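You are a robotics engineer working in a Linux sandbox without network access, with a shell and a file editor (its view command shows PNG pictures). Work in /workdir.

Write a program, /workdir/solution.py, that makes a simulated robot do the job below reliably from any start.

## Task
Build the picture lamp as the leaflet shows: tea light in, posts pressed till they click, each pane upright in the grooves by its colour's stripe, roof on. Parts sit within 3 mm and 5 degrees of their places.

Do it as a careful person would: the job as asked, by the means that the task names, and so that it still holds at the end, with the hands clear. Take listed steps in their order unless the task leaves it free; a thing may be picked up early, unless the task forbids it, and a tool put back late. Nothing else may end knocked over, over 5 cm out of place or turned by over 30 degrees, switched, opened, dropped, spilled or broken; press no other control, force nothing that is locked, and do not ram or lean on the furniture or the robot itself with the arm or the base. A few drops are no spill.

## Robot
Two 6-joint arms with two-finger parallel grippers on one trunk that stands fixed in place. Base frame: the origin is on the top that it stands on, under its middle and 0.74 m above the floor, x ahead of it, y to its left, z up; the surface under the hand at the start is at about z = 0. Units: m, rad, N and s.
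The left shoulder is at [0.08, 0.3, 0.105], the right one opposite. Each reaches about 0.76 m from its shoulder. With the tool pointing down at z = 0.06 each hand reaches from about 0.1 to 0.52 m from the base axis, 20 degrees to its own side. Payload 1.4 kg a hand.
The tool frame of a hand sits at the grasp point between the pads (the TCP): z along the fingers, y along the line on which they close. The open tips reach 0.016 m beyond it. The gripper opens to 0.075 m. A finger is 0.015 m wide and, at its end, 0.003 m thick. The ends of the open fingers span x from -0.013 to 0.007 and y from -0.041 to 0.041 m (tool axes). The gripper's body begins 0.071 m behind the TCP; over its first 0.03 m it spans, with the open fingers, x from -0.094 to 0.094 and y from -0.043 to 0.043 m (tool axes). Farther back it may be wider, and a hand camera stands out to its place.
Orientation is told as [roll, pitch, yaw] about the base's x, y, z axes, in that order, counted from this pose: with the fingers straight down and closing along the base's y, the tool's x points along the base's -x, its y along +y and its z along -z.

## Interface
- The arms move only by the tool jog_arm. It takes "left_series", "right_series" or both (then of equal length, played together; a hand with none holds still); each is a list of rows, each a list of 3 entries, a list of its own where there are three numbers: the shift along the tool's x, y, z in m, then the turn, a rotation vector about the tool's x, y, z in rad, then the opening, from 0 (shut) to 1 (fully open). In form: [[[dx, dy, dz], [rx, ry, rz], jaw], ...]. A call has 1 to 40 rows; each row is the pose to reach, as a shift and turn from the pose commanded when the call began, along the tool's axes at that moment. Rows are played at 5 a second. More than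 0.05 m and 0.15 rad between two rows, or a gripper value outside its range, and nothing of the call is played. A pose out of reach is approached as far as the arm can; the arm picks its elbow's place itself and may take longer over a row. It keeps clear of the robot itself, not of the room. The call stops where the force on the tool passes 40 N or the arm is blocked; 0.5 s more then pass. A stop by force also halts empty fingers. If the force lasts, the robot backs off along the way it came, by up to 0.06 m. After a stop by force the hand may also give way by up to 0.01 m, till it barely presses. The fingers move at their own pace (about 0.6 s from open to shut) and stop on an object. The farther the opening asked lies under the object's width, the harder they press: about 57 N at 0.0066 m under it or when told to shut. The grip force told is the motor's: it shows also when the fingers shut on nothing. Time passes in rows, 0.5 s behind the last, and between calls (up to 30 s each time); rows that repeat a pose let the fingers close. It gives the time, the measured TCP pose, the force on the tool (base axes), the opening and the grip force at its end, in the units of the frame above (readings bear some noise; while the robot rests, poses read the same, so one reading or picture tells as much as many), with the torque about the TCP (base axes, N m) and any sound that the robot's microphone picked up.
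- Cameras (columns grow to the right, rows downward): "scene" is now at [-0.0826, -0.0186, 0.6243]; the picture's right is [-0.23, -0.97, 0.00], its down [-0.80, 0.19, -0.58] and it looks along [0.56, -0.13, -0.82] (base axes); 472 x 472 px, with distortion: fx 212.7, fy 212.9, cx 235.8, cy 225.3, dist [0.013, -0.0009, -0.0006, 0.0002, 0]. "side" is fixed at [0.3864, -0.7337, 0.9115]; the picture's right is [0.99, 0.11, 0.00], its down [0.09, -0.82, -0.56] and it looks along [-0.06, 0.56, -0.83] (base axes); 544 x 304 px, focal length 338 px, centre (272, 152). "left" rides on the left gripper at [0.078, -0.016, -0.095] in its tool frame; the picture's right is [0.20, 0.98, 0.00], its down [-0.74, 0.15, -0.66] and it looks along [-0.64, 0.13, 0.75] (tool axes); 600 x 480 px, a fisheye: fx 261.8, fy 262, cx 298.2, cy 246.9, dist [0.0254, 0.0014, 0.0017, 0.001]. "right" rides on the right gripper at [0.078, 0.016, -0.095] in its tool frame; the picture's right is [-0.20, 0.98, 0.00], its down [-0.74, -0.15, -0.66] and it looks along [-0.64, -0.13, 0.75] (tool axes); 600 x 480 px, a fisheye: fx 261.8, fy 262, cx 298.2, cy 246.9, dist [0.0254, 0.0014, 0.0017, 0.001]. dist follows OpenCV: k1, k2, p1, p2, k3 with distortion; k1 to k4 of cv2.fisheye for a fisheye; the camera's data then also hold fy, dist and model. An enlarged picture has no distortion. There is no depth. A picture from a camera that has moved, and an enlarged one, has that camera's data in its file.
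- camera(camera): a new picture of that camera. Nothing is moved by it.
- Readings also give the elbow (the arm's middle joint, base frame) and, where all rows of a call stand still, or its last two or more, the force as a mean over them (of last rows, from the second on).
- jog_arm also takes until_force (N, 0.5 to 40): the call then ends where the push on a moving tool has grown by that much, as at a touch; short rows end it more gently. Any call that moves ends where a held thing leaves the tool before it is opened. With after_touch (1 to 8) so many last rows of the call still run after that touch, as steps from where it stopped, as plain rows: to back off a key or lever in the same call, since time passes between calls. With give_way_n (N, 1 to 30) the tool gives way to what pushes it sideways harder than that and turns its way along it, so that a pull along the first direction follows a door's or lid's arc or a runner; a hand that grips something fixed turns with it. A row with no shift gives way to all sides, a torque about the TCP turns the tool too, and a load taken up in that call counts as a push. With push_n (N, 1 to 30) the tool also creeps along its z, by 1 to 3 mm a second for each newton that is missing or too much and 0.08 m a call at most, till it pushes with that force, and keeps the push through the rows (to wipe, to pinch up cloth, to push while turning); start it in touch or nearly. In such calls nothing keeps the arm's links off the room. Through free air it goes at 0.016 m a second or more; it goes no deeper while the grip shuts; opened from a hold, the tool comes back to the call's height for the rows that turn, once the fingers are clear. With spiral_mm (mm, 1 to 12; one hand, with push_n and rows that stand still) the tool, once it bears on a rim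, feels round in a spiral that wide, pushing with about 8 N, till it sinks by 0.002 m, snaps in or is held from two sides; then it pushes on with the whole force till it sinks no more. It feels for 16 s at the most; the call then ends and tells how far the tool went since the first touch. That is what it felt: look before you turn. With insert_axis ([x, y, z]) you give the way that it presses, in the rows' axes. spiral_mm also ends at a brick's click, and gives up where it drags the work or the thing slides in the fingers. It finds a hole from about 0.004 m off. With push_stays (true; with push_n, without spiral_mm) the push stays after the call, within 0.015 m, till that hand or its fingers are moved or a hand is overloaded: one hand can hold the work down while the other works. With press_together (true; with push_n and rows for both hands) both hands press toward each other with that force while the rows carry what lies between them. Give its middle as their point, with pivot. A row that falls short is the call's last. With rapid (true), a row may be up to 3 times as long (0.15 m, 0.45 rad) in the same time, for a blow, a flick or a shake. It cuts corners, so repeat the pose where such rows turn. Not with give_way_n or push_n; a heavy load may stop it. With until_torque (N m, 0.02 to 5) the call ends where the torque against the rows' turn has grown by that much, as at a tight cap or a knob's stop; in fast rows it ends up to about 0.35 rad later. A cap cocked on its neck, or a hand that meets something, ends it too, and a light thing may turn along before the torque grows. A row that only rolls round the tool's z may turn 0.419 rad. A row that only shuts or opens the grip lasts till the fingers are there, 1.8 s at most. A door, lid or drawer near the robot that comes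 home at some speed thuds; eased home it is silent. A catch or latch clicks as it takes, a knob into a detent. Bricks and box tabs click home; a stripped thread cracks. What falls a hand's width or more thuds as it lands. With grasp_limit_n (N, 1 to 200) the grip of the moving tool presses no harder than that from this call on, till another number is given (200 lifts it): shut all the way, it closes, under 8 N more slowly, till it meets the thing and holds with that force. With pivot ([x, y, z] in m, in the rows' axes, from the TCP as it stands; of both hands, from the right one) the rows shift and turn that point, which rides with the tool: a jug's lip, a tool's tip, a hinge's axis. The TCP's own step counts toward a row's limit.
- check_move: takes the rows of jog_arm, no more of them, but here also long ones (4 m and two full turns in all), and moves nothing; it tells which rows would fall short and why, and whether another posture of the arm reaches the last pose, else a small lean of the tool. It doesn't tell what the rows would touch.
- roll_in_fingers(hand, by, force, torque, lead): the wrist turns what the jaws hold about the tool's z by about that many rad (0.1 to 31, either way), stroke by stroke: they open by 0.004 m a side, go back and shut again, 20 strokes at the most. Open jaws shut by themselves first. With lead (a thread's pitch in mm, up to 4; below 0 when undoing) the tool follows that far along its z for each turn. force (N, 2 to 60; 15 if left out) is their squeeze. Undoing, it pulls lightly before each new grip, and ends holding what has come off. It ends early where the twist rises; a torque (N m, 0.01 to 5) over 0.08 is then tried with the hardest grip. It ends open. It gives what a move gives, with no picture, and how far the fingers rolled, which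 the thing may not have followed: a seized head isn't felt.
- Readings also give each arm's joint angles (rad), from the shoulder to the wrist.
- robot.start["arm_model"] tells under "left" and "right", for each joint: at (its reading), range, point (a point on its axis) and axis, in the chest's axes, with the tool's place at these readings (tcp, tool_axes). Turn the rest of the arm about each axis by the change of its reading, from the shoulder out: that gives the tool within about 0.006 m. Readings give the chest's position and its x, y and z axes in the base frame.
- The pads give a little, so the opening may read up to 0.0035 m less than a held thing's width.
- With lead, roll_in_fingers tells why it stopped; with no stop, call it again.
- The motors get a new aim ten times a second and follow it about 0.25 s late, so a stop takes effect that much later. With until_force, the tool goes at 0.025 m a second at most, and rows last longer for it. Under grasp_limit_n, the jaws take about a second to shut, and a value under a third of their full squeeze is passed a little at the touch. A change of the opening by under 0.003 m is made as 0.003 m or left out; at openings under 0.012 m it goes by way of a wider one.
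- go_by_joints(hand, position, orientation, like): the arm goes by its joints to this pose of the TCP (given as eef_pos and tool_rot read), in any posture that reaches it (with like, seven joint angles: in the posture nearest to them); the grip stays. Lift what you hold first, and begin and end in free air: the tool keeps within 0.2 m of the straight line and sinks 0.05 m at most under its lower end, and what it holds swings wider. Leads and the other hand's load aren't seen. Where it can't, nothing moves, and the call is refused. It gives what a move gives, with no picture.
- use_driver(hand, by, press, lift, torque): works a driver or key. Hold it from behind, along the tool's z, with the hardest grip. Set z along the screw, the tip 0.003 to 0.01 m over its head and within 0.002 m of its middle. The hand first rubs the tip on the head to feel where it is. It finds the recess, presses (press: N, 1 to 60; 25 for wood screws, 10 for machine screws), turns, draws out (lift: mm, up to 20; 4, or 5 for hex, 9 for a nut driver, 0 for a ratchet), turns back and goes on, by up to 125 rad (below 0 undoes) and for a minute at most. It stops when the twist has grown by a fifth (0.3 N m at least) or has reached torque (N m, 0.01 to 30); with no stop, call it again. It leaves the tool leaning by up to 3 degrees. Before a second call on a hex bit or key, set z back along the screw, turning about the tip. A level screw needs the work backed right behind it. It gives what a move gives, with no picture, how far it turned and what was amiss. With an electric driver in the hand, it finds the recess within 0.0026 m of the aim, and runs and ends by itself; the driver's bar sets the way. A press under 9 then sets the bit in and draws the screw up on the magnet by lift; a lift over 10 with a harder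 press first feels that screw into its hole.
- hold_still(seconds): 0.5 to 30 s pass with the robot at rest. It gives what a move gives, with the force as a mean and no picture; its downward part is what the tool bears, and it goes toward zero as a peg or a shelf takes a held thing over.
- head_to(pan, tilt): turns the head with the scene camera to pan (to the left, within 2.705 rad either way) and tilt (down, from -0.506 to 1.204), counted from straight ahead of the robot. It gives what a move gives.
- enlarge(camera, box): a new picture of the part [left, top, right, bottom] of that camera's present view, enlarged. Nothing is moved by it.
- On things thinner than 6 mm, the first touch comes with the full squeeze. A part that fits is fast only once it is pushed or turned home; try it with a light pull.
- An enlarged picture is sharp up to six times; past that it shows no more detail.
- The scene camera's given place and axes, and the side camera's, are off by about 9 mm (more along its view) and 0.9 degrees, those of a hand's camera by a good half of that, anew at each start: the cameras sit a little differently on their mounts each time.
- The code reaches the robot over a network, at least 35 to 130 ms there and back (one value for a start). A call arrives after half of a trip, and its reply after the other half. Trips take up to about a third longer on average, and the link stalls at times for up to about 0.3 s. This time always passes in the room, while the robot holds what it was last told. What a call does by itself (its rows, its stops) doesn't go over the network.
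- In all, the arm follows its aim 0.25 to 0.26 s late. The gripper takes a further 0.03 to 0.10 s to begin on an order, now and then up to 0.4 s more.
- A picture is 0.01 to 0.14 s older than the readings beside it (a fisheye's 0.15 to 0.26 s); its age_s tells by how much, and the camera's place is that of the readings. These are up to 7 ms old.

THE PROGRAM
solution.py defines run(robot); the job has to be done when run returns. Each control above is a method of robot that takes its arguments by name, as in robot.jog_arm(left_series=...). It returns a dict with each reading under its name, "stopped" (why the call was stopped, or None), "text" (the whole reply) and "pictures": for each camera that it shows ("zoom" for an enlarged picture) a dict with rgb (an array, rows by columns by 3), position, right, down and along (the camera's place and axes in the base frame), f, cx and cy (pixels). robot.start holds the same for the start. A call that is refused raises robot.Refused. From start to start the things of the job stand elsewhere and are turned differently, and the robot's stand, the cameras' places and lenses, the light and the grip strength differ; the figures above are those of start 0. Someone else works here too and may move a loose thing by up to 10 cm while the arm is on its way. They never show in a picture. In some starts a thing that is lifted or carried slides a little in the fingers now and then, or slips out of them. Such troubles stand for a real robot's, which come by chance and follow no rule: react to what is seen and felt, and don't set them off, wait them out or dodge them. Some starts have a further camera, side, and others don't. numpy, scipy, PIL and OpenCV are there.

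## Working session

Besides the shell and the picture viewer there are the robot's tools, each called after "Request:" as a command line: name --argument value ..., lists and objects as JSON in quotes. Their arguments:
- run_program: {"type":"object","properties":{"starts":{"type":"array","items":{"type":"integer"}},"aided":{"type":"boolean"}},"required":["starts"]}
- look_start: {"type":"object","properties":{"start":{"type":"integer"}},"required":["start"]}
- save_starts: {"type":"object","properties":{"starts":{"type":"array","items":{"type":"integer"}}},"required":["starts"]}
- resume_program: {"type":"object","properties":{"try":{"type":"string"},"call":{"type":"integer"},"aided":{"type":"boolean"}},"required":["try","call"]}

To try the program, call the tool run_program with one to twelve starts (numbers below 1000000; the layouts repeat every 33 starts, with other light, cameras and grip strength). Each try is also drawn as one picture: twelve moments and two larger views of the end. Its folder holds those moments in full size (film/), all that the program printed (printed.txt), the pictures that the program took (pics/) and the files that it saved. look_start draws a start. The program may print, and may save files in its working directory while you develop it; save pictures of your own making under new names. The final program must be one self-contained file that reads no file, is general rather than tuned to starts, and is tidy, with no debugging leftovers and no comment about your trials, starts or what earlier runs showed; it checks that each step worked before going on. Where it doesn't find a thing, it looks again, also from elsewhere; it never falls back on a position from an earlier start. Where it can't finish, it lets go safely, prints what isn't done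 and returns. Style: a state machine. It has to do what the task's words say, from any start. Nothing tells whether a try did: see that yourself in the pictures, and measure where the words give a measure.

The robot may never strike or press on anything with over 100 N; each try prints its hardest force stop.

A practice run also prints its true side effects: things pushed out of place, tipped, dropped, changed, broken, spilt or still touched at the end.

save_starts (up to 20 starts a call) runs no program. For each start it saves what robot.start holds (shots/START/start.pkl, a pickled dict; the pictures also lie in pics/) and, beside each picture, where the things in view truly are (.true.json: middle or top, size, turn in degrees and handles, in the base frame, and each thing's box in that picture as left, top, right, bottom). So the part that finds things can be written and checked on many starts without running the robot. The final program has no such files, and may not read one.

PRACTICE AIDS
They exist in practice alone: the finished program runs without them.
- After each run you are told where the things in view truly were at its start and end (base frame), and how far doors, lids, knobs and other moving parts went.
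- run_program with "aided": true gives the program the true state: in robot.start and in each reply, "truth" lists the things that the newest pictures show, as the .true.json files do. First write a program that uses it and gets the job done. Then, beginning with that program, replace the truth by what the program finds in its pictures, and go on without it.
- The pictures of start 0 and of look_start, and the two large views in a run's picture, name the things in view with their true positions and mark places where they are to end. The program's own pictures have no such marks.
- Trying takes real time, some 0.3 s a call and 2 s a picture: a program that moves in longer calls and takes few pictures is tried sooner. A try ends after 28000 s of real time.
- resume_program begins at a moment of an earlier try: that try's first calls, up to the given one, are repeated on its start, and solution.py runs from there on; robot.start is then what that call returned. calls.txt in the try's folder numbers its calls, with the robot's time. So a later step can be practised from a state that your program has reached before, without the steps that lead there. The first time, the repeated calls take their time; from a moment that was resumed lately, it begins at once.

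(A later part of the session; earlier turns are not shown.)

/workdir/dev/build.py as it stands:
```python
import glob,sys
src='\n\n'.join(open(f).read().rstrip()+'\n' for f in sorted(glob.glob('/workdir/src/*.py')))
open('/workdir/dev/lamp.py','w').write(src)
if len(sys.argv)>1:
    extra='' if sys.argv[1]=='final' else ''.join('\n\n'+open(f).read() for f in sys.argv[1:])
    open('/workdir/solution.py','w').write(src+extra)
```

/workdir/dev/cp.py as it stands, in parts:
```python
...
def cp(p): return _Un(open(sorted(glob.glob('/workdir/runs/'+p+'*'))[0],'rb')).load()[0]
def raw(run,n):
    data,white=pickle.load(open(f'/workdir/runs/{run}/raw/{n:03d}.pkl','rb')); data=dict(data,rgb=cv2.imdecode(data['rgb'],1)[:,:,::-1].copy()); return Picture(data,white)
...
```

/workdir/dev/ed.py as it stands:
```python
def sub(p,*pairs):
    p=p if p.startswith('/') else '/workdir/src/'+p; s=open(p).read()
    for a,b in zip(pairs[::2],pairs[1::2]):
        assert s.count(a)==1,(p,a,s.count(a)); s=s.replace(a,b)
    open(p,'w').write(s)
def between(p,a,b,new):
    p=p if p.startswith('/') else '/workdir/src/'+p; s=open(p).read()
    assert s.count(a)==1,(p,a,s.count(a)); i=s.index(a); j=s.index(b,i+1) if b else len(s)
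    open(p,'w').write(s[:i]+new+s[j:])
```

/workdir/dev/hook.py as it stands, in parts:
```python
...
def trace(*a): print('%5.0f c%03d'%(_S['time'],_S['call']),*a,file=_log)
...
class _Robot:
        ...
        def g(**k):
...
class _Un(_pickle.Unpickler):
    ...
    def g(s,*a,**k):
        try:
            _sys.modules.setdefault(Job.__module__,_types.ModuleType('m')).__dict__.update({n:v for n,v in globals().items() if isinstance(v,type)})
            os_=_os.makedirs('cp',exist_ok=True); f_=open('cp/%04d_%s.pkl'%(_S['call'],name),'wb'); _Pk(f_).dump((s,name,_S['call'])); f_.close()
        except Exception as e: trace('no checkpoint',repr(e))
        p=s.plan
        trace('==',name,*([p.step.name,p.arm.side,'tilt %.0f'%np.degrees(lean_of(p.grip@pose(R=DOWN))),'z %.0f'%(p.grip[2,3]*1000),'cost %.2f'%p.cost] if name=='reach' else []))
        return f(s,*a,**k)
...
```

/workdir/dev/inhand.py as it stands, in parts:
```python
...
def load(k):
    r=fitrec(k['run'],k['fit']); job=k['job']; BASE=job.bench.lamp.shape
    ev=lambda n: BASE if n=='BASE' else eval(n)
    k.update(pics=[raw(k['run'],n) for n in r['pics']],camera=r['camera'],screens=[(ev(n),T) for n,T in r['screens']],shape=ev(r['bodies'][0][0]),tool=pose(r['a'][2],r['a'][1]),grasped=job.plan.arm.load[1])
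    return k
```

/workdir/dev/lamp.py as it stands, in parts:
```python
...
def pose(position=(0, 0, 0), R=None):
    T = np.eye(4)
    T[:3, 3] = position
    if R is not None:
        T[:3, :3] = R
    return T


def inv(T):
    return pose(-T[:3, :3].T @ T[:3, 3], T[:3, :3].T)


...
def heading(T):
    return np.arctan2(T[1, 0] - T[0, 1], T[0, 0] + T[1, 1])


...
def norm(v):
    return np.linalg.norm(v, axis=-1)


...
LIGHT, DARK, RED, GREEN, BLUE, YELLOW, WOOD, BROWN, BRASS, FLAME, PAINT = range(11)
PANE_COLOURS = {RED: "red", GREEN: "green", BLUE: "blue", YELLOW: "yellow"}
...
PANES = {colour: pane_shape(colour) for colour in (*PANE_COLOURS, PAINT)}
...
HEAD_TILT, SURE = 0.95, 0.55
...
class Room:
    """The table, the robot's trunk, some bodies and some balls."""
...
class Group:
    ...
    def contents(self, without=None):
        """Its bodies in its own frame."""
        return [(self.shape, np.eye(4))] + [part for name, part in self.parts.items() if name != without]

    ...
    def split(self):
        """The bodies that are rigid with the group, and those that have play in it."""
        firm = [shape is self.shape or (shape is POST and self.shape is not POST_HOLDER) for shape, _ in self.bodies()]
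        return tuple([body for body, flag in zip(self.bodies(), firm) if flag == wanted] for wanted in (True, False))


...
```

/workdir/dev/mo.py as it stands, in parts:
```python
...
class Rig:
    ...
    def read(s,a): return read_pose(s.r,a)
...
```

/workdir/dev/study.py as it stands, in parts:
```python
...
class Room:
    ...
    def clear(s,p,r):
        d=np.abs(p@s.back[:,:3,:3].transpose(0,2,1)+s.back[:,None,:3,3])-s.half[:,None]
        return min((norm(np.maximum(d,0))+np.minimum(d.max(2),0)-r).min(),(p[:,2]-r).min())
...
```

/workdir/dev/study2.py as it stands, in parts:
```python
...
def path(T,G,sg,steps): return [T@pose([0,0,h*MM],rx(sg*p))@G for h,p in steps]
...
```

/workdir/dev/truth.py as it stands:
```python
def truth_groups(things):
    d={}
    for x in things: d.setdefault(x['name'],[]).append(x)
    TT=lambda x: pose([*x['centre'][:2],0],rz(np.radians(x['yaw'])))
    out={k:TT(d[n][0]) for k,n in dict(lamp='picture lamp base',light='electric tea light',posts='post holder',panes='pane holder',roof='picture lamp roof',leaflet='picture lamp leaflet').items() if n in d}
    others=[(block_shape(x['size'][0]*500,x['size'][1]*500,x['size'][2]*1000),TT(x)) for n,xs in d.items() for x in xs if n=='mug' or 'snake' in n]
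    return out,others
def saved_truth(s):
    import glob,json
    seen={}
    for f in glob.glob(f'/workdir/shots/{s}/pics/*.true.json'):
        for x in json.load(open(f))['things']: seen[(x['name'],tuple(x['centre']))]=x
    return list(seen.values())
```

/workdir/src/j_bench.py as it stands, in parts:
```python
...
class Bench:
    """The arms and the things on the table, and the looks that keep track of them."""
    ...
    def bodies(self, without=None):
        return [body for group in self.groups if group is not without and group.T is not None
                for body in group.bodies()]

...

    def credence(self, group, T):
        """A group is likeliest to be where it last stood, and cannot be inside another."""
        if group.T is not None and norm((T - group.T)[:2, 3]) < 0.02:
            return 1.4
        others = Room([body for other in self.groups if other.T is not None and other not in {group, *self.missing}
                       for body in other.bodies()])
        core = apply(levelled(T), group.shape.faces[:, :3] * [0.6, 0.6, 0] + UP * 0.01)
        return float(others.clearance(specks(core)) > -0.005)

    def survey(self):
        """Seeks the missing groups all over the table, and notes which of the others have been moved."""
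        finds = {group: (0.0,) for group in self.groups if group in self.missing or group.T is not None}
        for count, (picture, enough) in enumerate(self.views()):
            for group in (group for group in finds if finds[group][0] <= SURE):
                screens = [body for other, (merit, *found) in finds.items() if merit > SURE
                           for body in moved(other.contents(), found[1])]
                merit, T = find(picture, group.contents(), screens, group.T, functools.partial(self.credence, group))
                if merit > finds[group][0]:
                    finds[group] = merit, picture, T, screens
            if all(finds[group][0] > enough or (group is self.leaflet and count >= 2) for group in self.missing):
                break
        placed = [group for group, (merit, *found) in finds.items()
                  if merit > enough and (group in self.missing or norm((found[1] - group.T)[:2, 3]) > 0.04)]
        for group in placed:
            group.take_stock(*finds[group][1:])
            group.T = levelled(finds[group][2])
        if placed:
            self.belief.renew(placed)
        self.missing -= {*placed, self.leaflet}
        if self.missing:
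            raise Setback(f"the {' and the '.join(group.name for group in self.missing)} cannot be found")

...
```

```bash
cd /workdir && ls shots | tr '\n' ' ' | head -c 800; echo; python3 - <<'E'
import json,glob
f=glob.glob('/workdir/shots/22/**/*scene.true.json',recursive=True)
print(f)
d=json.load(open(f[0]))
for t in (d if isinstance(d,list) else d.get('things',d)): print(json.dumps(t)[:200])
E
cat src/h_world.py | head -150; cat dev/plan_mc.py
```

```text
0 1 10 11 12 13 14 15 16 17 18 19 2 20 21 22 23 24 25 26 27 28 29 3 30 31 32 4 5 6 7 8 9 
['/workdir/shots/22/pics/000_scene.true.json']
{"name": "picture lamp base", "centre": [0.472, -0.022, 0.013], "size": [0.14, 0.14, 0.025], "yaw": 2.0, "tilt": 0, "foot_top_z": [0.0, 0.025], "box": [233, 190, 273, 222]}
{"name": "electric tea light", "centre": [0.172, -0.019, 0.018], "size": [0.038, 0.038, 0.036], "yaw": -116.0, "tilt": 0, "foot_top_z": [0.0, 0.036], "box": [244, 274, 257, 289]}
{"name": "red picture pane", "centre": [0.425, -0.265, 0.054], "size": [0.087, 0.003, 0.098], "yaw": -120.0, "tilt": 2, "foot_top_z": [0.005, 0.103], "box": [314, 195, 343, 213]}
{"name": "blue picture pane", "centre": [0.355, -0.225, 0.054], "size": [0.087, 0.003, 0.098], "yaw": -120.0, "tilt": 2, "foot_top_z": [0.005, 0.103], "box": [301, 210, 335, 238]}
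{"name": "green picture pane", "centre": [0.464, -0.287, 0.054], "size": [0.087, 0.003, 0.098], "yaw": -120.0, "tilt": 2, "foot_top_z": [0.005, 0.103], "box": [318, 187, 347, 205]}
{"name": "yellow picture pane", "centre": [0.391, -0.246, 0.054], "size": [0.087, 0.003, 0.098], "yaw": -120.0, "tilt": 2, "foot_top_z": [0.005, 0.103], "box": [309, 202, 339, 222]}
{"name": "picture lamp roof", "centre": [0.431, 0.323, 0.028], "size": [0.132, 0.132, 0.056], "yaw": 42.0, "tilt": 0, "foot_top_z": [0.0, 0.056], "box": [134, 192, 183, 230]}
{"name": "corner post", "centre": [0.253, 0.289, 0.06], "size": [0.016, 0.016, 0.11], "yaw": -118.0, "tilt": 0, "foot_top_z": [0.005, 0.115], "box": [139, 231, 155, 253]}
{"name": "corner post", "centre": [0.232, 0.249, 0.06], "size": [0.016, 0.016, 0.11], "yaw": -118.0, "tilt": 0, "foot_top_z": [0.005, 0.115], "box": [151, 239, 167, 259]}
{"name": "corner post", "centre": [0.211, 0.21, 0.06], "size": [0.016, 0.016, 0.11], "yaw": -118.0, "tilt": 0, "foot_top_z": [0.005, 0.115], "box": [163, 245, 178, 267]}
{"name": "corner post", "centre": [0.189, 0.17, 0.06], "size": [0.016, 0.016, 0.11], "yaw": -118.0, "tilt": 0, "foot_top_z": [0.005, 0.115], "box": [177, 253, 190, 274]}
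{"name": "pane holder", "centre": [0.408, -0.255, 0.012], "size": [0.11, 0.16, 0.024], "yaw": -120.0, "tilt": 0, "foot_top_z": [0.0, 0.024], "box": [294, 199, 343, 247]}
{"name": "post holder", "centre": [0.221, 0.23, 0.015], "size": [0.19, 0.06, 0.03], "yaw": -118.0, "tilt": 0, "foot_top_z": [0.0, 0.03], "box": [139, 239, 201, 287]}
{"name": "picture lamp leaflet", "centre": [0.695, 0.094, 0.133], "size": [0.42, 0.193, 0.265], "yaw": -79.0, "tilt": 0, "foot_top_z": [0.0, 0.265], "box": [163, 95, 280, 188]}
# ---------------------------------------------------------------- what is known

class Group:
    """A thing that stands on the table, with the parts that it holds, each as shape and pose in its frame.

    slots: the poses that its parts may have. clarity: how well a hand's camera is expected to make it out.
    """

    def __init__(self, name, shape, slots=(), part=None):
        self.name, self.shape, self.slots, self.T, self.clarity = name, shape, slots, None, 0.0
        self.parts = {slot: (part, T) for slot, T in enumerate(slots)}

    def contents(self, without=None):
        """Its bodies in its own frame."""
        return [(self.shape, np.eye(4))] + [part for name, part in self.parts.items() if name != without]

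    def bodies(self, without=None):
        return moved(self.contents(without), self.T)

    def part(self, name):
        """The pose of one of its parts, or of itself."""
        return np.eye(4) if name is None else self.parts[name][1]

    def take_stock(self, picture, T, screens):
        """Reads from a picture that shows the group at a pose which part is in which slot, and the stripes' colours."""
        shapes = [shape for shape, _ in self.parts.values()]
        if PANES[PAINT] in shapes:
            shapes = [PANES[colour] for colour in PANE_COLOURS]
        if self.slots:
            options = ({slot: (shape, self.slots[slot]) for slot, shape in zip(order, shapes)}
                       for order in itertools.permutations(range(len(self.slots)), len(shapes)))
            self.parts = max(options, key=lambda parts: resemblance(
                picture, [(self.shape, T), *moved(parts.values(), T)], screens))
        if PAINT in self.shape.materials:
            self.shape = max(map(base_shape, itertools.permutations(PANE_COLOURS)),
                             key=lambda shape: resemblance(picture, [(shape, T)], screens))

    def split(self):
        """The bodies that are rigid with the group, and those that have play in it."""
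        firm = [shape is self.shape or (shape is POST and self.shape is not POST_HOLDER) for shape, _ in self.bodies()]
        return tuple([body for body, flag in zip(self.bodies(), firm) if flag == wanted] for wanted in (True, False))


class Belief:
    """A Kalman filter over the errors of both arms and the places of the groups."""

    OFFSETS = np.array([0.013, 0.012, 0.016, 0.055, 0.04, 0.05])
    SLOP = np.array([0.002] * 3 + [0.008] * 3)

    def __init__(self, arms, groups):
        self.index = {arm: slice(12 * k, 12 * k + 12) for k, arm in enumerate(arms)}
        self.index.update({group: slice(24 + 3 * k, 27 + 3 * k) for k, group in enumerate(groups)})
        self.P = np.diag(np.concatenate([self.OFFSETS, self.SLOP] * 2 + [[0, 0, 0]] * len(groups)) ** 2)
        self.last, self.sighted = {arm: arm.posture for arm in arms}, set()

    def doubt(self, group, shift, turn):
        """Notes that a group may have moved."""
        part = self.index[group]
        self.P[part, part] += np.diag([shift, shift, turn]) ** 2

    def renew(self, groups):
        """Notes that some groups have been placed by one camera from afar, with an error that they share."""
        used = np.r_[tuple(self.index[group] for group in groups)]
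        self.P[used], self.P[:, used] = 0, 0
        self.P[np.ix_(used, used)] = np.tile(np.diag([0.011, 0.011, 0.015]) ** 2, (len(groups),) * 2)
        for group in groups:
            self.doubt(group, 0.005, 0.025)

    def unsettle(self, arm):
        """Notes that a load may have bent an arm."""
        part = slice(self.index[arm].start + 6, self.index[arm].stop)
        self.P[part, part] += np.diag(self.SLOP ** 2)

    def age(self, arm):
        """The farther an arm has moved since its last look, the less its local error still holds."""
        keep = np.exp(-norm(arm.posture - self.last[arm]) / 1.5 - 0.01)
        part = slice(self.index[arm].start + 6, self.index[arm].stop)
        self.P[part] *= keep
        self.P[:, part] *= keep
        self.P[part, part] += np.diag(self.SLOP ** 2) * (1 - keep ** 2)
        arm.errors[6:] *= keep
        self.last[arm] = arm.posture

    def update(self, arm, group, seen, centre, information):
        """Takes in that the arm's camera has seen the group at a pose, with that information about the centre."""
        relative, anchor = inv(arm.tool) @ seen, apply(inv(seen), centre)

        def miss(x):
            placed = twist(np.array([*x[12:14], 0, 0, 0, x[14]]), group.T[:3, 3]) @ group.T
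            return gap(placed @ pose(anchor),
                       arm.true_pose(arm.reading, arm.errors + x[:12]) @ relative @ pose(anchor))

        noise = np.linalg.inv(information + np.eye(6)) + np.diag([1e-4] * 3 + [1e-3] * 3) ** 2
        used = np.r_[self.index[arm], self.index[group]]
        x, H = np.zeros(len(self.P)), np.zeros((6, len(self.P)))
        for attempt in range(4):
            now = miss(x[used])
            H[:, used] = np.stack([miss(x[used] + step) - now for step in np.eye(15) * 1e-6], 1) / 1e-6
            if attempt == 0 and now @ np.linalg.solve(H @ self.P @ H.T + noise, now) > 30:
                self.doubt(group, norm(now[:2]), abs(now[5]))
                self.unsettle(arm)
            S, surprise = H @ self.P @ H.T + noise, H @ x - now
            gain = self.P @ H.T @ np.linalg.inv(S)
            x = gain @ surprise
        self.P = self.P - gain @ S @ gain.T
        self.sighted.add(arm)
        for thing, part in self.index.items():
            if isinstance(thing, Arm):
                thing.errors = thing.errors + x[part]
            elif thing.T is not None:
                thing.T = twist(np.array([*x[part][:2], 0, 0, 0, x[part][2]]), thing.T[:3, 3]) @ thing.T
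        return surprise @ np.linalg.solve(S, surprise)
import os,sys,pickle,time; sys.path.insert(0,'/workdir/dev')
os.environ['OMP_NUM_THREADS']='1'; os.environ['OPENBLAS_NUM_THREADS']='1'
exec(open('/workdir/dev/lamp.py').read()); exec(open('/workdir/dev/aid.py').read())
for seed in range(int(sys.argv[1]),int(sys.argv[2]),int(sys.argv[3]) if sys.argv[3:] else 1):
    st=seed%33; rng=np.random.default_rng(seed)
    class R: start=pickle.load(open(f'/workdir/shots/{st}/start.pkl','rb'))
    job=Job(R); _fill(job,st); b=job.bench; b.belief.sighted=set()
    errs={a:rng.normal(size=6)*Belief.OFFSETS*[.5,.5,.5,1,1,1] for a in b.arms}
    for g in b.groups:
        if g.T is not None: g.T=shifted(g.T,np.append(rng.normal(size=2)*0.003,0))
    out=[]; t=time.time(); worst=0
    for _ in range(26):
        state=job.choose()
        if state==job.look_closer:
            if len(b.belief.sighted)==2: out.append('FAIL'); break
            out.append('LOOK')
            for a in b.arms: a.errors[:6]=errs[a]; b.belief.sighted.add(a)
            continue
        if state==job.finish: break
        p=job.plan
        if state==job.take_bearings:
            a=p.arm; b.out=a; a.errors[:6]=errs[a]; b.belief.sighted.add(a); continue
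        worst=max(worst,p.cost)
        if state==job.turn_lamp:
            job.turns+=1; job.failures['turn']+=.25
            b.lamp.T=shifted(turned(b.lamp.T,job.goal_turn+rng.normal()*0.025),np.append(rng.normal(size=2)*0.005,0)); b.out=p.arm
            out.append('TURN%+.0f(%s%.1f)'%(np.degrees(job.goal_turn),p.arm.side[0],p.cost)); continue
        b.out=p.arm; p.step.done=p.target is b.lamp; p.target.parts[p.slot]=(p.step.shape,p.seat)
        if not p.step.done: out.append('SHIFT%d>%d'%(p.name,p.slot))
        if p.name is None: p.step.source.T=None
        else: del p.step.source.parts[p.name]
        out.append('%s:%s%.0f%s/%.1f'%(p.step.name[0].upper() if p.step.kind is not PANE_KIND else p.step.name[0],p.arm.side[0],np.degrees(lean_of(p.grip@pose(R=DOWN))),'z%.0f'%(p.grip[2,3]*1000) if p.step.kind is PANE_KIND and abs(p.grip[2,3]-.08)>.001 else '',p.cost))
    print('%3d %2d %.1f %+3.0f'%(seed,st,worst,np.degrees(heading(inv(job.home)@b.lamp.T))),*out,flush=True)
```

View /workdir/runs/056_start319/film.png

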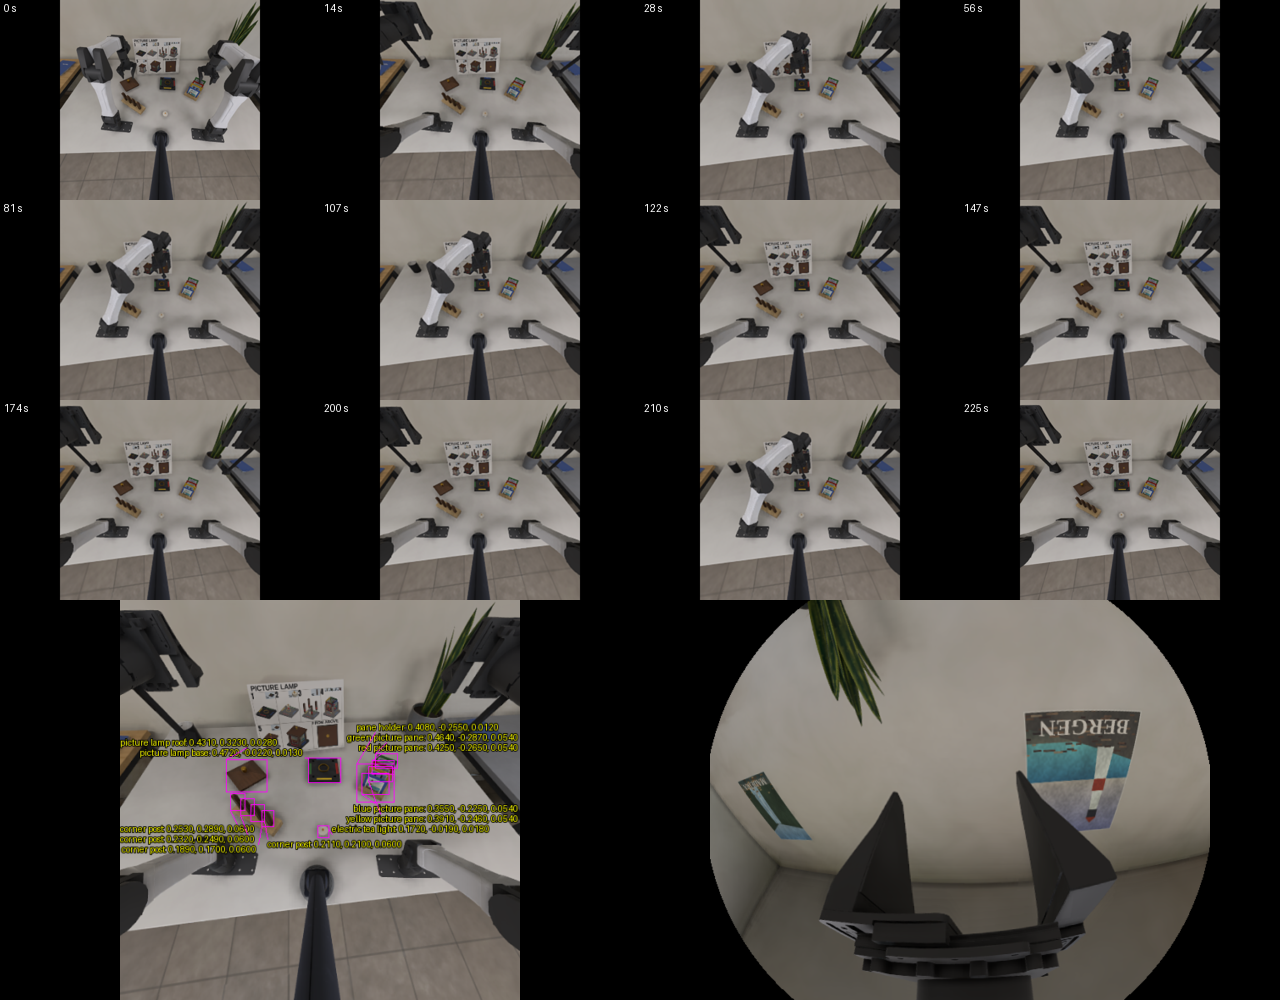

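```bash
cd /workdir && grep -n "def leaflet_shape" -A22 src/c_parts.py; cat src/e_survey.py; grep -h "find pic.*\[102\." runs/05[26]_start*/trace.txt runs/047*/trace.txt | awk '{print}' | head -60
```

```text
86:def leaflet_shape():
87-    """The leaning card, known by the brown square printed on it; the wall stands behind it."""
88-    shape = Shape(3)
89-    shape.solid(oblong(-51, 51, -25, -24, 15.7), oblong(-51, 51, 24.4, 25.4, 105), BROWN, SMOOTH, SMOOTH)
90-    shape.done()
91-    shape.blocks = [(pose([-0.126, 0.044, 0.131], rx(-0.506)), np.array([0.22, 0.012, 0.16])),
92-                    (pose([-0.126, 0.42, 0.5]), np.array([0.6, 0.2, 1.0]))]
93-    return shape
94-
95-
96-def finger_shape(sign):
97-    """One finger in the tool frame, with the jaws shut; sign tells on which side of y it lies."""
98-    shape = Shape(2)
99-    loops = [oblong(x0, x1, *sorted((sign * inner, sign * outer)), z) for z, x0, x1, inner, outer in FINGER]
100-    for lower, upper in itertools.pairwise(loops):
101-        shape.solid(lower, upper, DARK, SMOOTH, SMOOTH)
102-    shape.edge_rows = [row for row in shape.edge_rows if abs(row[5]) > 0.3 or row[2] > 15.9 * MM]
103-    return shape.done()
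104-
105-
106-def palm_shape():
107-    shape = Shape(20)
108-    shape.solid(oblong(-94, 8, -48, 48, -85), oblong(-94, 8, -48, 48, -58), DARK)
# ---------------------------------------------------------------- finding things on the table

HEAD_TILT, SURE = 0.95, 0.55


def stitched(tiles):
    """One picture made of enlarged ones that were taken from the same place."""
    f = tiles[len(tiles) // 2]["f"]
    spans = np.array([(np.array([[0, 0], tile["rgb"].shape[1::-1]]) - [tile["cx"], tile["cy"]]) * f / tile["f"]
                      for tile in tiles])
    low = spans[:, 0].min(0)
    size = tuple((spans[:, 1].max(0) - low).astype(int).tolist())
    rgb = np.zeros((*size[::-1], 3), np.uint8)
    for tile, span in zip(tiles, spans):
        scale = f / tile["f"]
        warp = np.column_stack([np.eye(2) * scale, span[0] - low + (scale - 1) / 2])
        cv2.warpAffine(tile["rgb"], warp, size, rgb, borderMode=cv2.BORDER_TRANSPARENT)
    return {**tiles[0], "rgb": rgb, "f": f, "fy": f, "cx": -low[0], "cy": -low[1]}


def overview(robot, camera):
    """A sharp picture of the table from a camera that is not on a hand."""
    size = np.tile(robot.start["pictures"][camera]["rgb"].shape[1::-1], 2) - 1
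    tops = (0.128, 0.457) if camera == "scene" else (0, 0.329, 0.658)
    boxes = [np.array([left, top, left + 0.342, top + 0.342]) * size for top in tops for left in (0, 0.329, 0.658)]
    data = stitched([robot.enlarge(camera=camera, box=box.round().astype(int).tolist())["pictures"]["zoom"]
                     for box in boxes])
    return Picture(data, table_colour(data["rgb"]))


def likely_places(picture, bodies):
    """The places where all the colours of some bodies gather, ringed by the table's grey; the likeliest first."""
    step = 0.004
    table = np.stack(np.meshgrid(np.arange(-0.1, 0.85, step), np.arange(-0.9, 0.9, step), 0), -1)[:, :, 0]
    points = np.vstack([apply(T, shape.faces[:, :3]) for shape, T in bodies])
    materials = np.concatenate([shape.faces[:, 6] for shape, _ in bodies]).astype(int)
    materials[np.isin(materials, list(PANE_COLOURS))] = PAINT

    def density(material, height, radius):
        like, inside = picture.likeness(apply(inv(picture.T), table + UP * height), material)
        return cv2.GaussianBlur(np.where(inside, like, 0.7 * (material == LIGHT)), (0, 0), radius / step)

    merit = np.clip(2 * density(LIGHT, 0, 0.1) - density(LIGHT, 0, 0.07), 0, 1) ** 2
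    for material in set(materials) - {LIGHT}:
        height, radius = points[materials == material, 2].mean(), norm(points[materials == material].std(0))
        merit *= np.maximum(density(material, height, 0.7 * radius) - density(material, height, 1.8 * radius), 0.001)
    for _ in range(10):
        place = table[np.unravel_index(merit.argmax(), merit.shape)]
        merit[norm(table - place) < 0.05] = -1
        yield place


def resemblance(picture, bodies, screens):
    """From 0 to 1, how well a picture shows the colours of some bodies."""
    return Pattern(bodies, picture.T[:3, 3], screens).scores(picture, picture.T, np.eye(4)[None])[0]


def find(picture, bodies, screens, last, credence):
    """Seeks some bodies, given in a frame that stands on the table, first near that frame's last pose.

    Gives how well they fit, weighed by the credence of that pose, and the frame's pose.
    """
    camera, best = picture.T, (0.0, None)
    for place in itertools.chain([] if last is None else [last[:3, 3]], likely_places(picture, bodies)):
        T = pose(place)
        for radius, step, turns in ((0.04, 0.005, range(0, 360, 12)), (0.008, 0.002, range(-6, 7, 3))):
            T = sweep(picture, camera, moved(bodies, T), T[:3, 3], radius, step, np.radians(turns), screens)[0] @ T
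        fit = Fit([picture], camera, moved(bodies, T), [0.008] * 3 + [0.012, 0.012, 0.05], screens, (6, 4, 2.5, 2))
        T = fit.motion @ T
        merit = resemblance(picture, moved(bodies, T), screens) * fit.support * min(fit.count / 50, 1) * credence(T)
        if merit > best[0]:
            best = merit, T
        if best[0] > SURE:
            break
    return best
   15 c013 find pic 3 [102.   50.4  89.3] 0.73 [628.   -0.3  12.3] -95
   42 c030 find pic 8 [102.   50.4  89.3] 1.03 [628.2  -0.2  12.3] -95
   15 c014 find pic 4 [102.   50.4  89.3] 0.72 [ 459.4 -153.5   -3.1] -134
   16 c013 find pic 3 [102.   50.4  89.3] 0.74 [ 343.3 -211.5   10.5] -139
   15 c013 find pic 3 [102.   50.4  89.3] 0.77 [ 494.  -101.8   -4.7] -141
   16 c013 find pic 3 [102.   50.4  89.3] 0.75 [ 589.3 -425.3    9.9] -86
  550 c470 find pic 257 [102.   50.4  89.3] 1.05 [ 589.  -425.    10.2] -86
   15 c014 find pic 4 [102.   50.4  89.3] 0.74 [ 648.9 -112.4   17.1] -86
   16 c013 find pic 3 [102.   50.4  89.3] 0.74 [ 621.1 -265.     6.9] -91
   16 c013 find pic 3 [102.   50.4  89.3] 0.64 [ 604.6 -344.3   -4.2] -88
   16 c014 find pic 4 [102.   50.4  89.3] 0.72 [498.4 184.3  -5.6] -95
   16 c014 find pic 4 [102.   50.4  89.3] 0.74 [ 438.2 -208.6   -0.2] -136
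  465 c440 find pic 246 [102.   50.4  89.3] 1.03 [ 438.1 -208.6   -0.2] -136
  605 c577 find pic 324 [102.   50.4  89.3] 1.04 [ 438.1 -208.6   -0.2] -136
   15 c013 find pic 3 [102.   50.4  89.3] 0.72 [648.9 -41.4  13.8] -79
  435 c488 find pic 292 [102.   50.4  89.3] 1.02 [649.2 -41.6  13.5] -79
  620 c753 find pic 470 [102.   50.4  89.3] 1.02 [648.9 -41.4  13.7] -79
  685 c830 find pic 518 [102.   50.4  89.3] 1.03 [649.1 -41.6  13.6] -79
 1215 c1286 find pic 759 [102.   50.4  89.3] 1.02 [649.1 -41.5  13.6] -79
 1239 c1302 find pic 763 [102.   50.4  89.3] 1.02 [649.  -41.4  13.7] -79
 1264 c1318 find pic 767 [102.   50.4  89.3] 1.02 [649.  -41.4  13.7] -79
 1288 c1334 find pic 771 [102.   50.4  89.3] 1.02 [649.  -41.4  13.7] -79
   16 c013 find pic 3 [102.   50.4  89.3] 0.72 [487.3  63.6  -0.3] -96
   16 c014 find pic 4 [102.   50.4  89.3] 0.72 [510.9 166.4   9.5] -90
   16 c013 find pic 3 [102.   50.4  89.3] 0.75 [ 606.1 -260.8   16. ] -87
   16 c013 find pic 3 [102.   50.4  89.3] 0.52 [656.5 -52.9   0.1] -89
   25 c020 find pic 4 [102.   50.4  89.3] 0.67 [654.  -55.7   6.1] -90
   16 c013 find pic 3 [102.   50.4  89.3] 0.72 [ 582.8 -207.    18.3] -98
   16 c013 find pic 3 [102.   50.4  89.3] 0.73 [506.6 120.   14.5] -94
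   16 c013 find pic 3 [102.   50.4  89.3] 0.73 [ 552.9 -184.5   12.7] -95
   17 c013 find pic 3 [102.   50.4  89.3] 0.73 [ 618.6 -465.3   -1.3] -73
   46 c031 find pic 8 [102.   50.4  89.3] 0.73 [ 618.1 -464.9   -0.9] -73
   17 c013 find pic 3 [102.   50.4  89.3] 0.72 [ 601.8 -306.4  -10.2] -95
   15 c014 find pic 4 [102.   50.4  89.3] 0.83 [ 370.9 -261.5   -1.8] -137
   16 c013 find pic 3 [102.   50.4  89.3] 0.74 [ 681.9 -209.4    4.2] -46
   15 c013 find pic 3 [102.   50.4  89.3] 0.73 [ 423.7 -231.4   -1.5] -132
   15 c013 find pic 3 [102.   50.4  89.3] 0.63 [433.5 355.7   3. ] 131
   46 c023 find pic 5 [102.   50.4  89.3] 0.86 [435.9 357.4   0.6] 130
   72 c033 find pic 7 [102.   50.4  89.3] 0.87 [435.5 356.2   1.5] 130
   97 c043 find pic 9 [102.   50.4  89.3] 0.87 [435.6 357.1   1. ] 130
  123 c053 find pic 11 [102.   50.4  89.3] 0.86 [436.4 356.9   0.6] 130
  148 c063 find pic 13 [102.   50.4  89.3] 0.85 [435.8 356.4   1.2] 130
  175 c073 find pic 15 [102.   50.4  89.3] 0.91 [436.3 356.8   0.7] 130
  201 c083 find pic 17 [102.   50.4  89.3] 0.89 [435.4 356.2   1.6] 130
   16 c013 find pic 3 [102.   50.4  89.3] 0.74 [ 679.2 -171.6    0.7] -44
   16 c014 find pic 4 [38. 38. 36.] 0.66 [102.9 115.9 -16.2] 0
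   16 c014 find pic 4 [102.   50.4  89.3] 0.73 [ 425.5 -218.    -6.6] -132
   16 c014 find pic 4 [102.   50.4  89.3] 0.80 [578.5 209.4   1.8] -94
  621 c526 find pic 288 [102.   50.4  89.3] 1.05 [586.3 210.1  -4.9] -96
   15 c014 find pic 4 [102.   50.4  89.3] 0.73 [627.6   0.   15.1] -83
   66 c047 find pic 16 [102.   50.4  89.3] 0.82 [650.1   2.2  -4.7] -83
  134 c098 find pic 27 [102.   50.4  89.3] 0.81 [649.8   2.4  -4.4] -83
  214 c155 find pic 40 [102.   50.4  89.3] 0.83 [649.8   2.3  -4.4] -83
  288 c208 find pic 51 [102.   50.4  89.3] 0.81 [649.4   2.5  -4.1] -82
  357 c254 find pic 61 [102.   50.4  89.3] 0.82 [649.6   2.4  -4.2] -82
  434 c307 find pic 72 [102.   50.4  89.3] 0.82 [649.7   2.4  -4.3] -83
   16 c014 find pic 4 [102.   50.4  89.3] 0.73 [ 618.4 -128.7   18.8] -97
   17 c013 find pic 3 [102.   50.4  89.3] 0.72 [ 365.4 -190.6    5.8] -142
  532 c503 find pic 278 [102.   50.4  89.3] 1.03 [ 366.1 -190.7    5.1] -142
   16 c015 find pic 5 [102.   50.4  89.3] 0.73 [ 539.2 -232.2    9.3] -99
```

```bash
cd /workdir && cat dev/survey_test.py; ls runs/056_start319/raw | head -30; du -sh runs; df -h /workdir | tail -1
```

```text
exec(open('/workdir/dev/cp.py').read()); exec(open('/workdir/dev/truth.py').read()); import time
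class R: start=pickle.load(open('/workdir/shots/0/start.pkl','rb'))
_f=find; M=[]
def find(*a): r=_f(*a); M.append('%02.0f'%(r[0]*100)); return r
for r in sorted(glob.glob('/workdir/runs/028_*')):
    s=int(r.split('start')[1]); g,_=truth_groups(saved_truth(s%33)); d=pickle.load(open(r+'/views.pkl','rb')); b=Bench(R); t=time.time(); M.clear()
    b.views=lambda: ((Picture(x,table_colour(x['rgb'])),e) for x,e in zip((stitched(v[2]) for v in d['views']),(SURE,SURE,.48)))
    b.survey()
    if 'leaflet' in g: g['leaflet']=g['leaflet']@pose([.126,-.063,0])
    E={k:inv(T)@getattr(b,k).T for k,T in g.items()}; q=round(heading(E['lamp'])/1.571)%4; fl=-1 if abs(heading(E['panes']))>2 else 1
    print(s,*['%.0f/%.0f'%(norm(e[:2,3])*1000,(np.degrees(heading(e))+45)%90-45) for e in E.values()],list(np.roll([c for c in b.lamp.shape.materials if c in PANE_COLOURS],q))==[BLUE,GREEN,YELLOW,RED],[b.panes.parts[k][0] for k in range(4)][::fl]==[PANES[c] for c in (BLUE,YELLOW,RED,GREEN)],*M,'%.0fs'%(time.time()-t),flush=True)
001.pkl
002.pkl
003.pkl
004.pkl
005.pkl
006.pkl
007.pkl
008.pkl
009.pkl
010.pkl
011.pkl
012.pkl
013.pkl
014.pkl
015.pkl
016.pkl
017.pkl
018.pkl
29G	runs
/dev/vda        252G   31G   51G  38% /
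```

```bash
cd /workdir && cat dev/hook.py | head -90; ls runs/056_start319/pics | head -20
```

```text
# ---- development only: traces
import os as _os, pickle as _pickle, time as _time
np.set_printoptions(precision=1,suppress=True,linewidth=200)
_os.makedirs('fits',exist_ok=True)
_log=open('trace.txt','w',buffering=1); _S=dict(n=0,pic=0,time=0,call=0,truth=None,tag='')
def trace(*a): print('%5.0f c%03d'%(_S['time'],_S['call']),*a,file=_log)
def _six(g): return '[%5.1f %5.1f %5.1f | %4.1f %4.1f %4.1f]'%(*(g[:3]*1000),*np.degrees(g[3:]))
class _Robot:
    def __init__(s,r): s._r=r; s.start=r.start; s.Refused=r.Refused; _S['truth']=r.start.get('truth')
    def __getattr__(s,name):
        f=getattr(s._r,name)
        def g(**k):
            r=f(**k); _S['call']+=1; _S['time']=r.get('time_s',_S['time'])
            if r.get('truth'): _S['truth']=r['truth']
            if name=='jog_arm':
                side=[a for a in SIDES if a+'_series' in k][0]
                o={a:b for a,b in k.items() if 'series' not in a}
                ex={a:b for a,b in r.items() if not a.startswith(('left_','right_','chest','head','time_s','pictures','text','truth')) and b is not None}
                ex={a:str(b)[:60] for a,b in ex.items() if not a.startswith('stopped in') and 'joints allow' not in a}
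                if o or ex: trace('   jog',side,len(k[side+'_series']),o,'F',r[side+'_force'],'open',r[side+'_opening'],ex)
            return r
        return g
_Picture=Picture; _os.makedirs('raw',exist_ok=True)
class Picture(_Picture):
    def __init__(s,data,white):
        super().__init__(data,white); _S['pic']+=1; s.number=_S['pic']
        _pickle.dump(({**data,'rgb':cv2.imencode('.jpg',data['rgb'][:,:,::-1],[cv2.IMWRITE_JPEG_QUALITY,97,cv2.IMWRITE_JPEG_SAMPLING_FACTOR,cv2.IMWRITE_JPEG_SAMPLING_FACTOR_444])[1]},white),open('raw/%03d.pkl'%s.number,'wb'))
_Fit=Fit
class Fit(_Fit):
    def __init__(s,pictures,camera,bodies,spread,screens=(),*a,**k):
        super().__init__(pictures,camera,bodies,spread,screens,*a,**k)
        if _S.get('quiet'): return
        _S['n']+=1; p=pictures[0]
        trace('   fit',_S['n'],'sup %.2f/%d'%(s.support,s.count),_six(gap(pose(apply(inv(s.motion),s.centre)),s.motion@pose(apply(inv(s.motion),s.centre)))),'sd',np.sqrt(np.diag(np.linalg.inv(s.information+np.eye(6))))[:3]*1000,'match %.2f'%s.match)
        ims=[]
        for p in pictures:
            im=(np.clip(p.rgb/1.3,0,1)**0.6*255).astype('u1')[:,:,::-1].copy()
            e=Edges([(sh,s.motion@T) for sh,T in bodies],camera[:3,3],screens)
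            for q,o in zip(np.clip(p.pixels(apply(inv(camera),e.points)),-1e4,1e4),e.outline): cv2.circle(im,(int(q[0]*16),int(q[1]*16)),9 if p.model is None else 3,(255,0,255) if o else (255,255,0),-1,cv2.LINE_AA,4)
            cv2.putText(im,'%d c%d %.2f'%(_S['n'],_S['call'],s.support),(4,14),0,0.5,(0,0,255),1)
            ims.append(np.pad(im,((0,600-len(im)),(0,0),(0,0))))
        cv2.imwrite('fits/%03d.jpg'%_S['n'],np.hstack(ims),[cv2.IMWRITE_JPEG_QUALITY,85])
        names={id(v):n for n,v in globals().items() if isinstance(v,Shape)}
        names.update({id(v):f'PANES[{c}]' for c,v in PANES.items()}); names.update({id(v):f'FINGERS[{c}]' for c,v in FINGERS.items()})
        nm=lambda bs:[(names.get(id(sh),'BASE'),T) for sh,T in bs]
        _pickle.dump(dict(call=_S['call'],camera=camera,bodies=nm(bodies),screens=nm(screens),spread=spread,a=a,k=k,motion=s.motion,pics=[p.number for p in pictures],truth=_S['truth']),open('fits/%03d.pkl'%_S['n'],'wb'))
_upd=Belief.update
def _update(s,arm,group,*a):
    seen=inv(arm.tool)@a[0]; q=arm.posture
    m=_upd(s,arm,group,*a); trace('   kf',arm.side,group.name,'chi %.1f'%m,'off',np.degrees(arm.errors[:6]),'slop',_six(arm.errors[6:]),'at',group.T[:2,3]*1000,'%.1f'%np.degrees(heading(group.T)))
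    _pickle.dump((arm.side,group.name,q,seen,a[1:],arm.load is not None),_looks); _looks.flush()
    return m
_looks=open('looks.pkl','wb')
Belief.update=_update

class _Pk(_pickle.Pickler):
    def persistent_id(s,o):
        if isinstance(o,_Robot): return 'robot'
        if isinstance(o,(Shape,Kind)):
            for n,v in globals().items():
                if v is o: return n
            for c,v in PANES.items():
                if v is o: return 'PANES[%d]'%c
class _Un(_pickle.Unpickler):
    def persistent_load(s,n): return _S['robot'] if n=='robot' else eval(n)
    def find_class(s,m,n): return globals()[n] if n in ('Job','Bench','Arm','Group','Belief','Step','Plan','Shape','Lens','Picture','Setback','Chain') else super().find_class(m,n)
import sys as _sys, types as _types
def _wrap(name):
    f=getattr(Job,name)
    def g(s,*a,**k):
        try:
            _sys.modules.setdefault(Job.__module__,_types.ModuleType('m')).__dict__.update({n:v for n,v in globals().items() if isinstance(v,type)})
            os_=_os.makedirs('cp',exist_ok=True); f_=open('cp/%04d_%s.pkl'%(_S['call'],name),'wb'); _Pk(f_).dump((s,name,_S['call'])); f_.close()
        except Exception as e: trace('no checkpoint',repr(e))
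        p=s.plan
        trace('==',name,*([p.step.name,p.arm.side,'tilt %.0f'%np.degrees(lean_of(p.grip@pose(R=DOWN))),'z %.0f'%(p.grip[2,3]*1000),'cost %.2f'%p.cost] if name=='reach' else []))
        return f(s,*a,**k)
    setattr(Job,name,g)
for _n in 'prepare survey choose take_bearings look_closer reach grasp carry line_up enter withdraw lower press_home set_down release inspect turn_lamp finish recover give_up rethink put_back lay_down'.split():
    if hasattr(Job,_n): _wrap(_n)
_watch=Job.watch
def _w(s,*a,**k):
    r=_watch(s,*a,**k); arm=s.plan.arm; g=gap(np.eye(4),inv(s.plan.target.T@s.plan.seat)@arm.held[1]); R=(s.plan.target.T@s.plan.seat)[:3,:3].T
    trace('watch',r,'rot',np.degrees(g[3:]),'F',R@arm.force,'lag',R@gap(arm.reading,arm.command)[:3]*1000,'inhand',_six(gap(inv(s.plan.grip),arm.load[1])),'open %.1f'%(arm.opening*1000))
    return r
Job.watch=_w
_note=Job.note
def _n(s,e): trace('!! SETBACK',repr(e)); print('DEV c%d'%_S['call'],str(e)[:150]); _note(s,e if isinstance(e,Setback) else Setback(str(e)))
Job.note=_n
_fh=fit_held
000_left.json
000_left.png
000_right.json
000_right.png
000_scene.json
000_scene.png
000_side.json
000_side.png
001_zoom.json
001_zoom.png
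005_zoom.json
005_zoom.png
010_zoom.json
010_zoom.png
011_zoom.json
011_zoom.png
012_zoom.json
012_zoom.png
013_zoom.json
013_zoom.png
```

```bash
cd /workdir && python3 - <<'E'
exec(open('/workdir/dev/ed.py').read())
sub('j_bench.py','''    def credence(self, group, T):
        """A group is likeliest to be where it last stood, and cannot be inside another."""
        if group.T is not None and norm((T - group.T)[:2, 3]) < 0.02:
            return 1.4
        others = Room([body for other in self.groups if other.T is not None and other not in {group, *self.missing}
                       for body in other.bodies()])
''','''    def credence(self, group, found, T):
        """A group is likeliest to be where it last stood, and cannot be inside another. The leaflet faces the robot.

        found: the bodies that have just been found.
        """
        if group is self.leaflet and T[:2, 1] @ T[:2, 3] < 0:
            return 0.0
        if group.T is not None and norm((T - group.T)[:2, 3]) < 0.02:
            return 1.4
        known = [other for other in self.groups if other.T is not None and other not in {group, *self.missing}]
        others = Room([body for other in known for body in other.bodies()] + found)
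''')
sub('j_bench.py','''                merit, T = find(picture, group.contents(), screens, group.T, functools.partial(self.credence, group))
''','''                credence = functools.partial(self.credence, group, screens)
                merit, T = find(picture, group.contents(), screens, group.T, credence)
''')
E
python3 dev/build.py dev/hook.py; sed -n 90,140p dev/hook.py; cat dev/truth.py | head -40
cat > dev/survey_all.py <<'E'
exec(open('/workdir/dev/cp.py').read()); exec(open('/workdir/dev/truth.py').read()); import time,re
class R: start=pickle.load(open('/workdir/shots/0/start.pkl','rb'))
_f=find; M=[]
def find(*a): r=_f(*a); M.append('%02.0f'%(r[0]*100)); return r
for pat in sys.argv[1:]:
  for r in sorted(glob.glob('/workdir/runs/'+pat+'*')):
    if not os.path.exists(r+'/trace.txt'): continue
    tr=open(r+'/trace.txt').read()
    if '== prepare' not in tr[:40]: continue
    tr=tr.split('== choose')[0]; nums=sorted(set(map(int,re.findall(r'find pic (\d+)',tr))))
    if not nums or not os.path.exists(r+'/raw/%03d.pkl'%nums[0]): continue
    s=int(r.split('start')[1]); g,_=truth_groups(saved_truth(s%33)); b=Bench(R); t=time.time(); M.clear()
    b.views=lambda: ((raw(os.path.basename(r),n),e) for n,e in zip(nums,(SURE,SURE,.48,.48,.48)))
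    try: b.survey()
    except Setback as e: print(s,'SETBACK',e,*M); continue
    if 'leaflet' in g: g['leaflet']=g['leaflet']@pose([.126,-.063,0])
    E={k:inv(T)@getattr(b,k).T for k,T in g.items() if getattr(b,k).T is not None}; q=round(heading(E['lamp'])/1.571)%4; fl=-1 if abs(heading(E['panes']))>2 else 1
    print(s,len(nums),*['%.0f/%.0f'%(norm(e[:2,3])*1000,(np.degrees(heading(e))+45)%90-45) for e in E.values()],'ok' if list(np.roll([c for c in b.lamp.shape.materials if c in PANE_COLOURS],q))==[BLUE,GREEN,YELLOW,RED] and [b.panes.parts[k][0] for k in range(4)][::fl]==[PANES[c] for c in (BLUE,YELLOW,RED,GREEN)] else 'COLOURS',*M,'%.0fs'%(time.time()-t),flush=True)
E
(python3 dev/survey_all.py 056 > out/s1.txt &  python3 dev/survey_all.py 052 > out/s2.txt; wait); cat out/s1.txt out/s2.txt
```

```text
_fh=fit_held
def fit_held(pics,camera,tool,shape,seat,screens,touched):
    _S['quiet']=1; m,T=_fh(pics,camera,tool,shape,seat,screens,touched); _S['quiet']=0
    Fit(pics,camera,[(shape,tool@T)],[1e-7]*6,screens,(0.4,),tool[:3,:3],tool[:3,3])
    g=gap(np.eye(4),T@inv(seat))
    if norm(g[:3:2])>.001 or abs(g[4])>.02: trace('SLIP',_six(np.append(g[:3]@seat[:3,:3],g[3:])),'%.2f'%m,'touched'*touched)
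    return m,T
_find=find
def find(p,b,sc,*a):
    _S['quiet']=1; m,T=_find(p,b,sc,*a); _S['quiet']=0; trace('find pic',p.number,(b[0][0].high-b[0][0].low)*1000,'%.2f'%m,*(() if T is None else (T[:3,3]*1000,'%.0f'%np.degrees(heading(T))))); return m,T
_mp=Bench.measure_part
def _m(s,arm,pics,g,name,*a):
    T,sup=_mp(s,arm,pics,g,name,*a); trace('part',g.name,name,'%.2f'%sup,_six(gap(g.parts[name][1],T))); return T,sup
Bench.measure_part=_m
_run=run
def run(robot):
    t=_time.process_time(); _S['robot']=_Robot(robot)
    try:
        if robot.start.get('time_s',0)>0.5:
            _l=open('/workdir/dev/resume.txt').read().split(); open('/workdir/dev/resume.txt','w').write('\n'.join(_l[1:] or _l))
            job,name,_S['call']=_Un(open(_l[0],'rb')).load()
            _S['robot'].start={**robot.start,'pictures':robot.camera(camera='scene')['pictures']}
            Job.__new__=lambda c,r: job; Job.__init__=lambda s,r: None; Job.prepare=lambda s: getattr(job,name)
        _run(_S['robot'])
    except Exception as e:
        import traceback; trace(traceback.format_exc()); print('DEV',repr(e))
    finally: trace('cpu',_time.process_time()-t)
def truth_groups(things):
    d={}
    for x in things: d.setdefault(x['name'],[]).append(x)
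    TT=lambda x: pose([*x['centre'][:2],0],rz(np.radians(x['yaw'])))
    out={k:TT(d[n][0]) for k,n in dict(lamp='picture lamp base',light='electric tea light',posts='post holder',panes='pane holder',roof='picture lamp roof',leaflet='picture lamp leaflet').items() if n in d}
    others=[(block_shape(x['size'][0]*500,x['size'][1]*500,x['size'][2]*1000),TT(x)) for n,xs in d.items() for x in xs if n=='mug' or 'snake' in n]
    return out,others
def saved_truth(s):
    import glob,json
    seen={}
    for f in glob.glob(f'/workdir/shots/{s}/pics/*.true.json'):
        for x in json.load(open(f))['things']: seen[(x['name'],tuple(x['centre']))]=x
    return list(seen.values())
288 1 17/0 19/-43 16/1 20/0 16/0 13/1 ok 80 68 66 74 78 72 6s
289 3 19/-0 16/27 19/-0 21/-1 17/0 ok 76 74 51 76 73 75 50 53 22s
290 2 7/-0 7/-3 7/-1 9/-1 9/0 20/-1 ok 81 74 64 79 79 52 69 9s
291 1 12/1 7/-35 13/0 11/0 10/0 22/0 ok 84 75 63 81 84 72 7s
292 1 15/-0 14/-8 17/0 15/-1 15/0 26/-0 ok 83 74 62 73 79 73 5s
293 1 6/0 6/-23 10/1 5/0 8/0 16/0 ok 80 66 58 70 70 73 6s
294 1 11/-1 11/-7 10/-1 8/0 13/-0 ok 79 76 61 79 77 74 5s
295 1 8/-0 7/38 9/0 10/0 9/-0 ok 74 71 59 79 74 72 5s
296 1 21/-1 19/-14 17/-1 23/-0 15/-0 17/-1 ok 77 66 66 79 72 83 5s
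297 1 9/-1 7/-1 6/-2 12/-1 11/-1 17/-2 ok 77 71 58 75 67 74 6s
298 1 14/1 13/-15 12/1 13/-0 12/0 10/1 ok 76 65 58 75 74 74 6s
319 1 8/-0 8/-25 9/-0 7/-0 9/-0 ok 78 63 69 81 78 48 8s
276 1 13/0 14/-23 13/-0 14/0 11/0 17/2 ok 84 74 71 76 75 73 5s
277 1 3/-0 1/8 2/0 3/-0 3/0 11/-0 ok 78 70 63 76 71 73 5s
278 1 21/0 19/-19 22/0 22/-0 21/-0 26/0 ok 66 64 63 74 67 74 5s
279 1 8/-0 8/-44 9/1 7/1 9/-0 8/1 ok 73 70 58 72 76 76 5s
280 1 13/0 11/-41 14/-0 12/0 14/-0 15/-1 ok 84 77 58 80 59 75 5s
281 1 8/-0 12/7 6/0 9/0 8/0 4/-0 ok 83 74 58 80 80 74 6s
282 3 17/0 17/-2 17/-0 20/1 19/-0 ok 85 69 51 77 73 72 13 51 23s
283 1 8/-0 8/-8 8/-0 8/-0 10/0 7/-2 ok 79 69 64 79 74 62 5s
284 1 6/1 7/-25 10/-0 5/0 6/0 23/-1 ok 82 71 72 79 77 72 6s
285 1 3/1 5/25 3/1 6/0 3/1 4/1 ok 69 68 57 77 61 74 6s
286 1 5/0 7/-13 3/-0 7/0 5/0 8/-0 ok 78 67 70 79 80 73 5s
287 1 13/-0 12/-6 11/-0 12/-1 8/-0 6/-2 ok 82 72 73 61 75 75 6s
```

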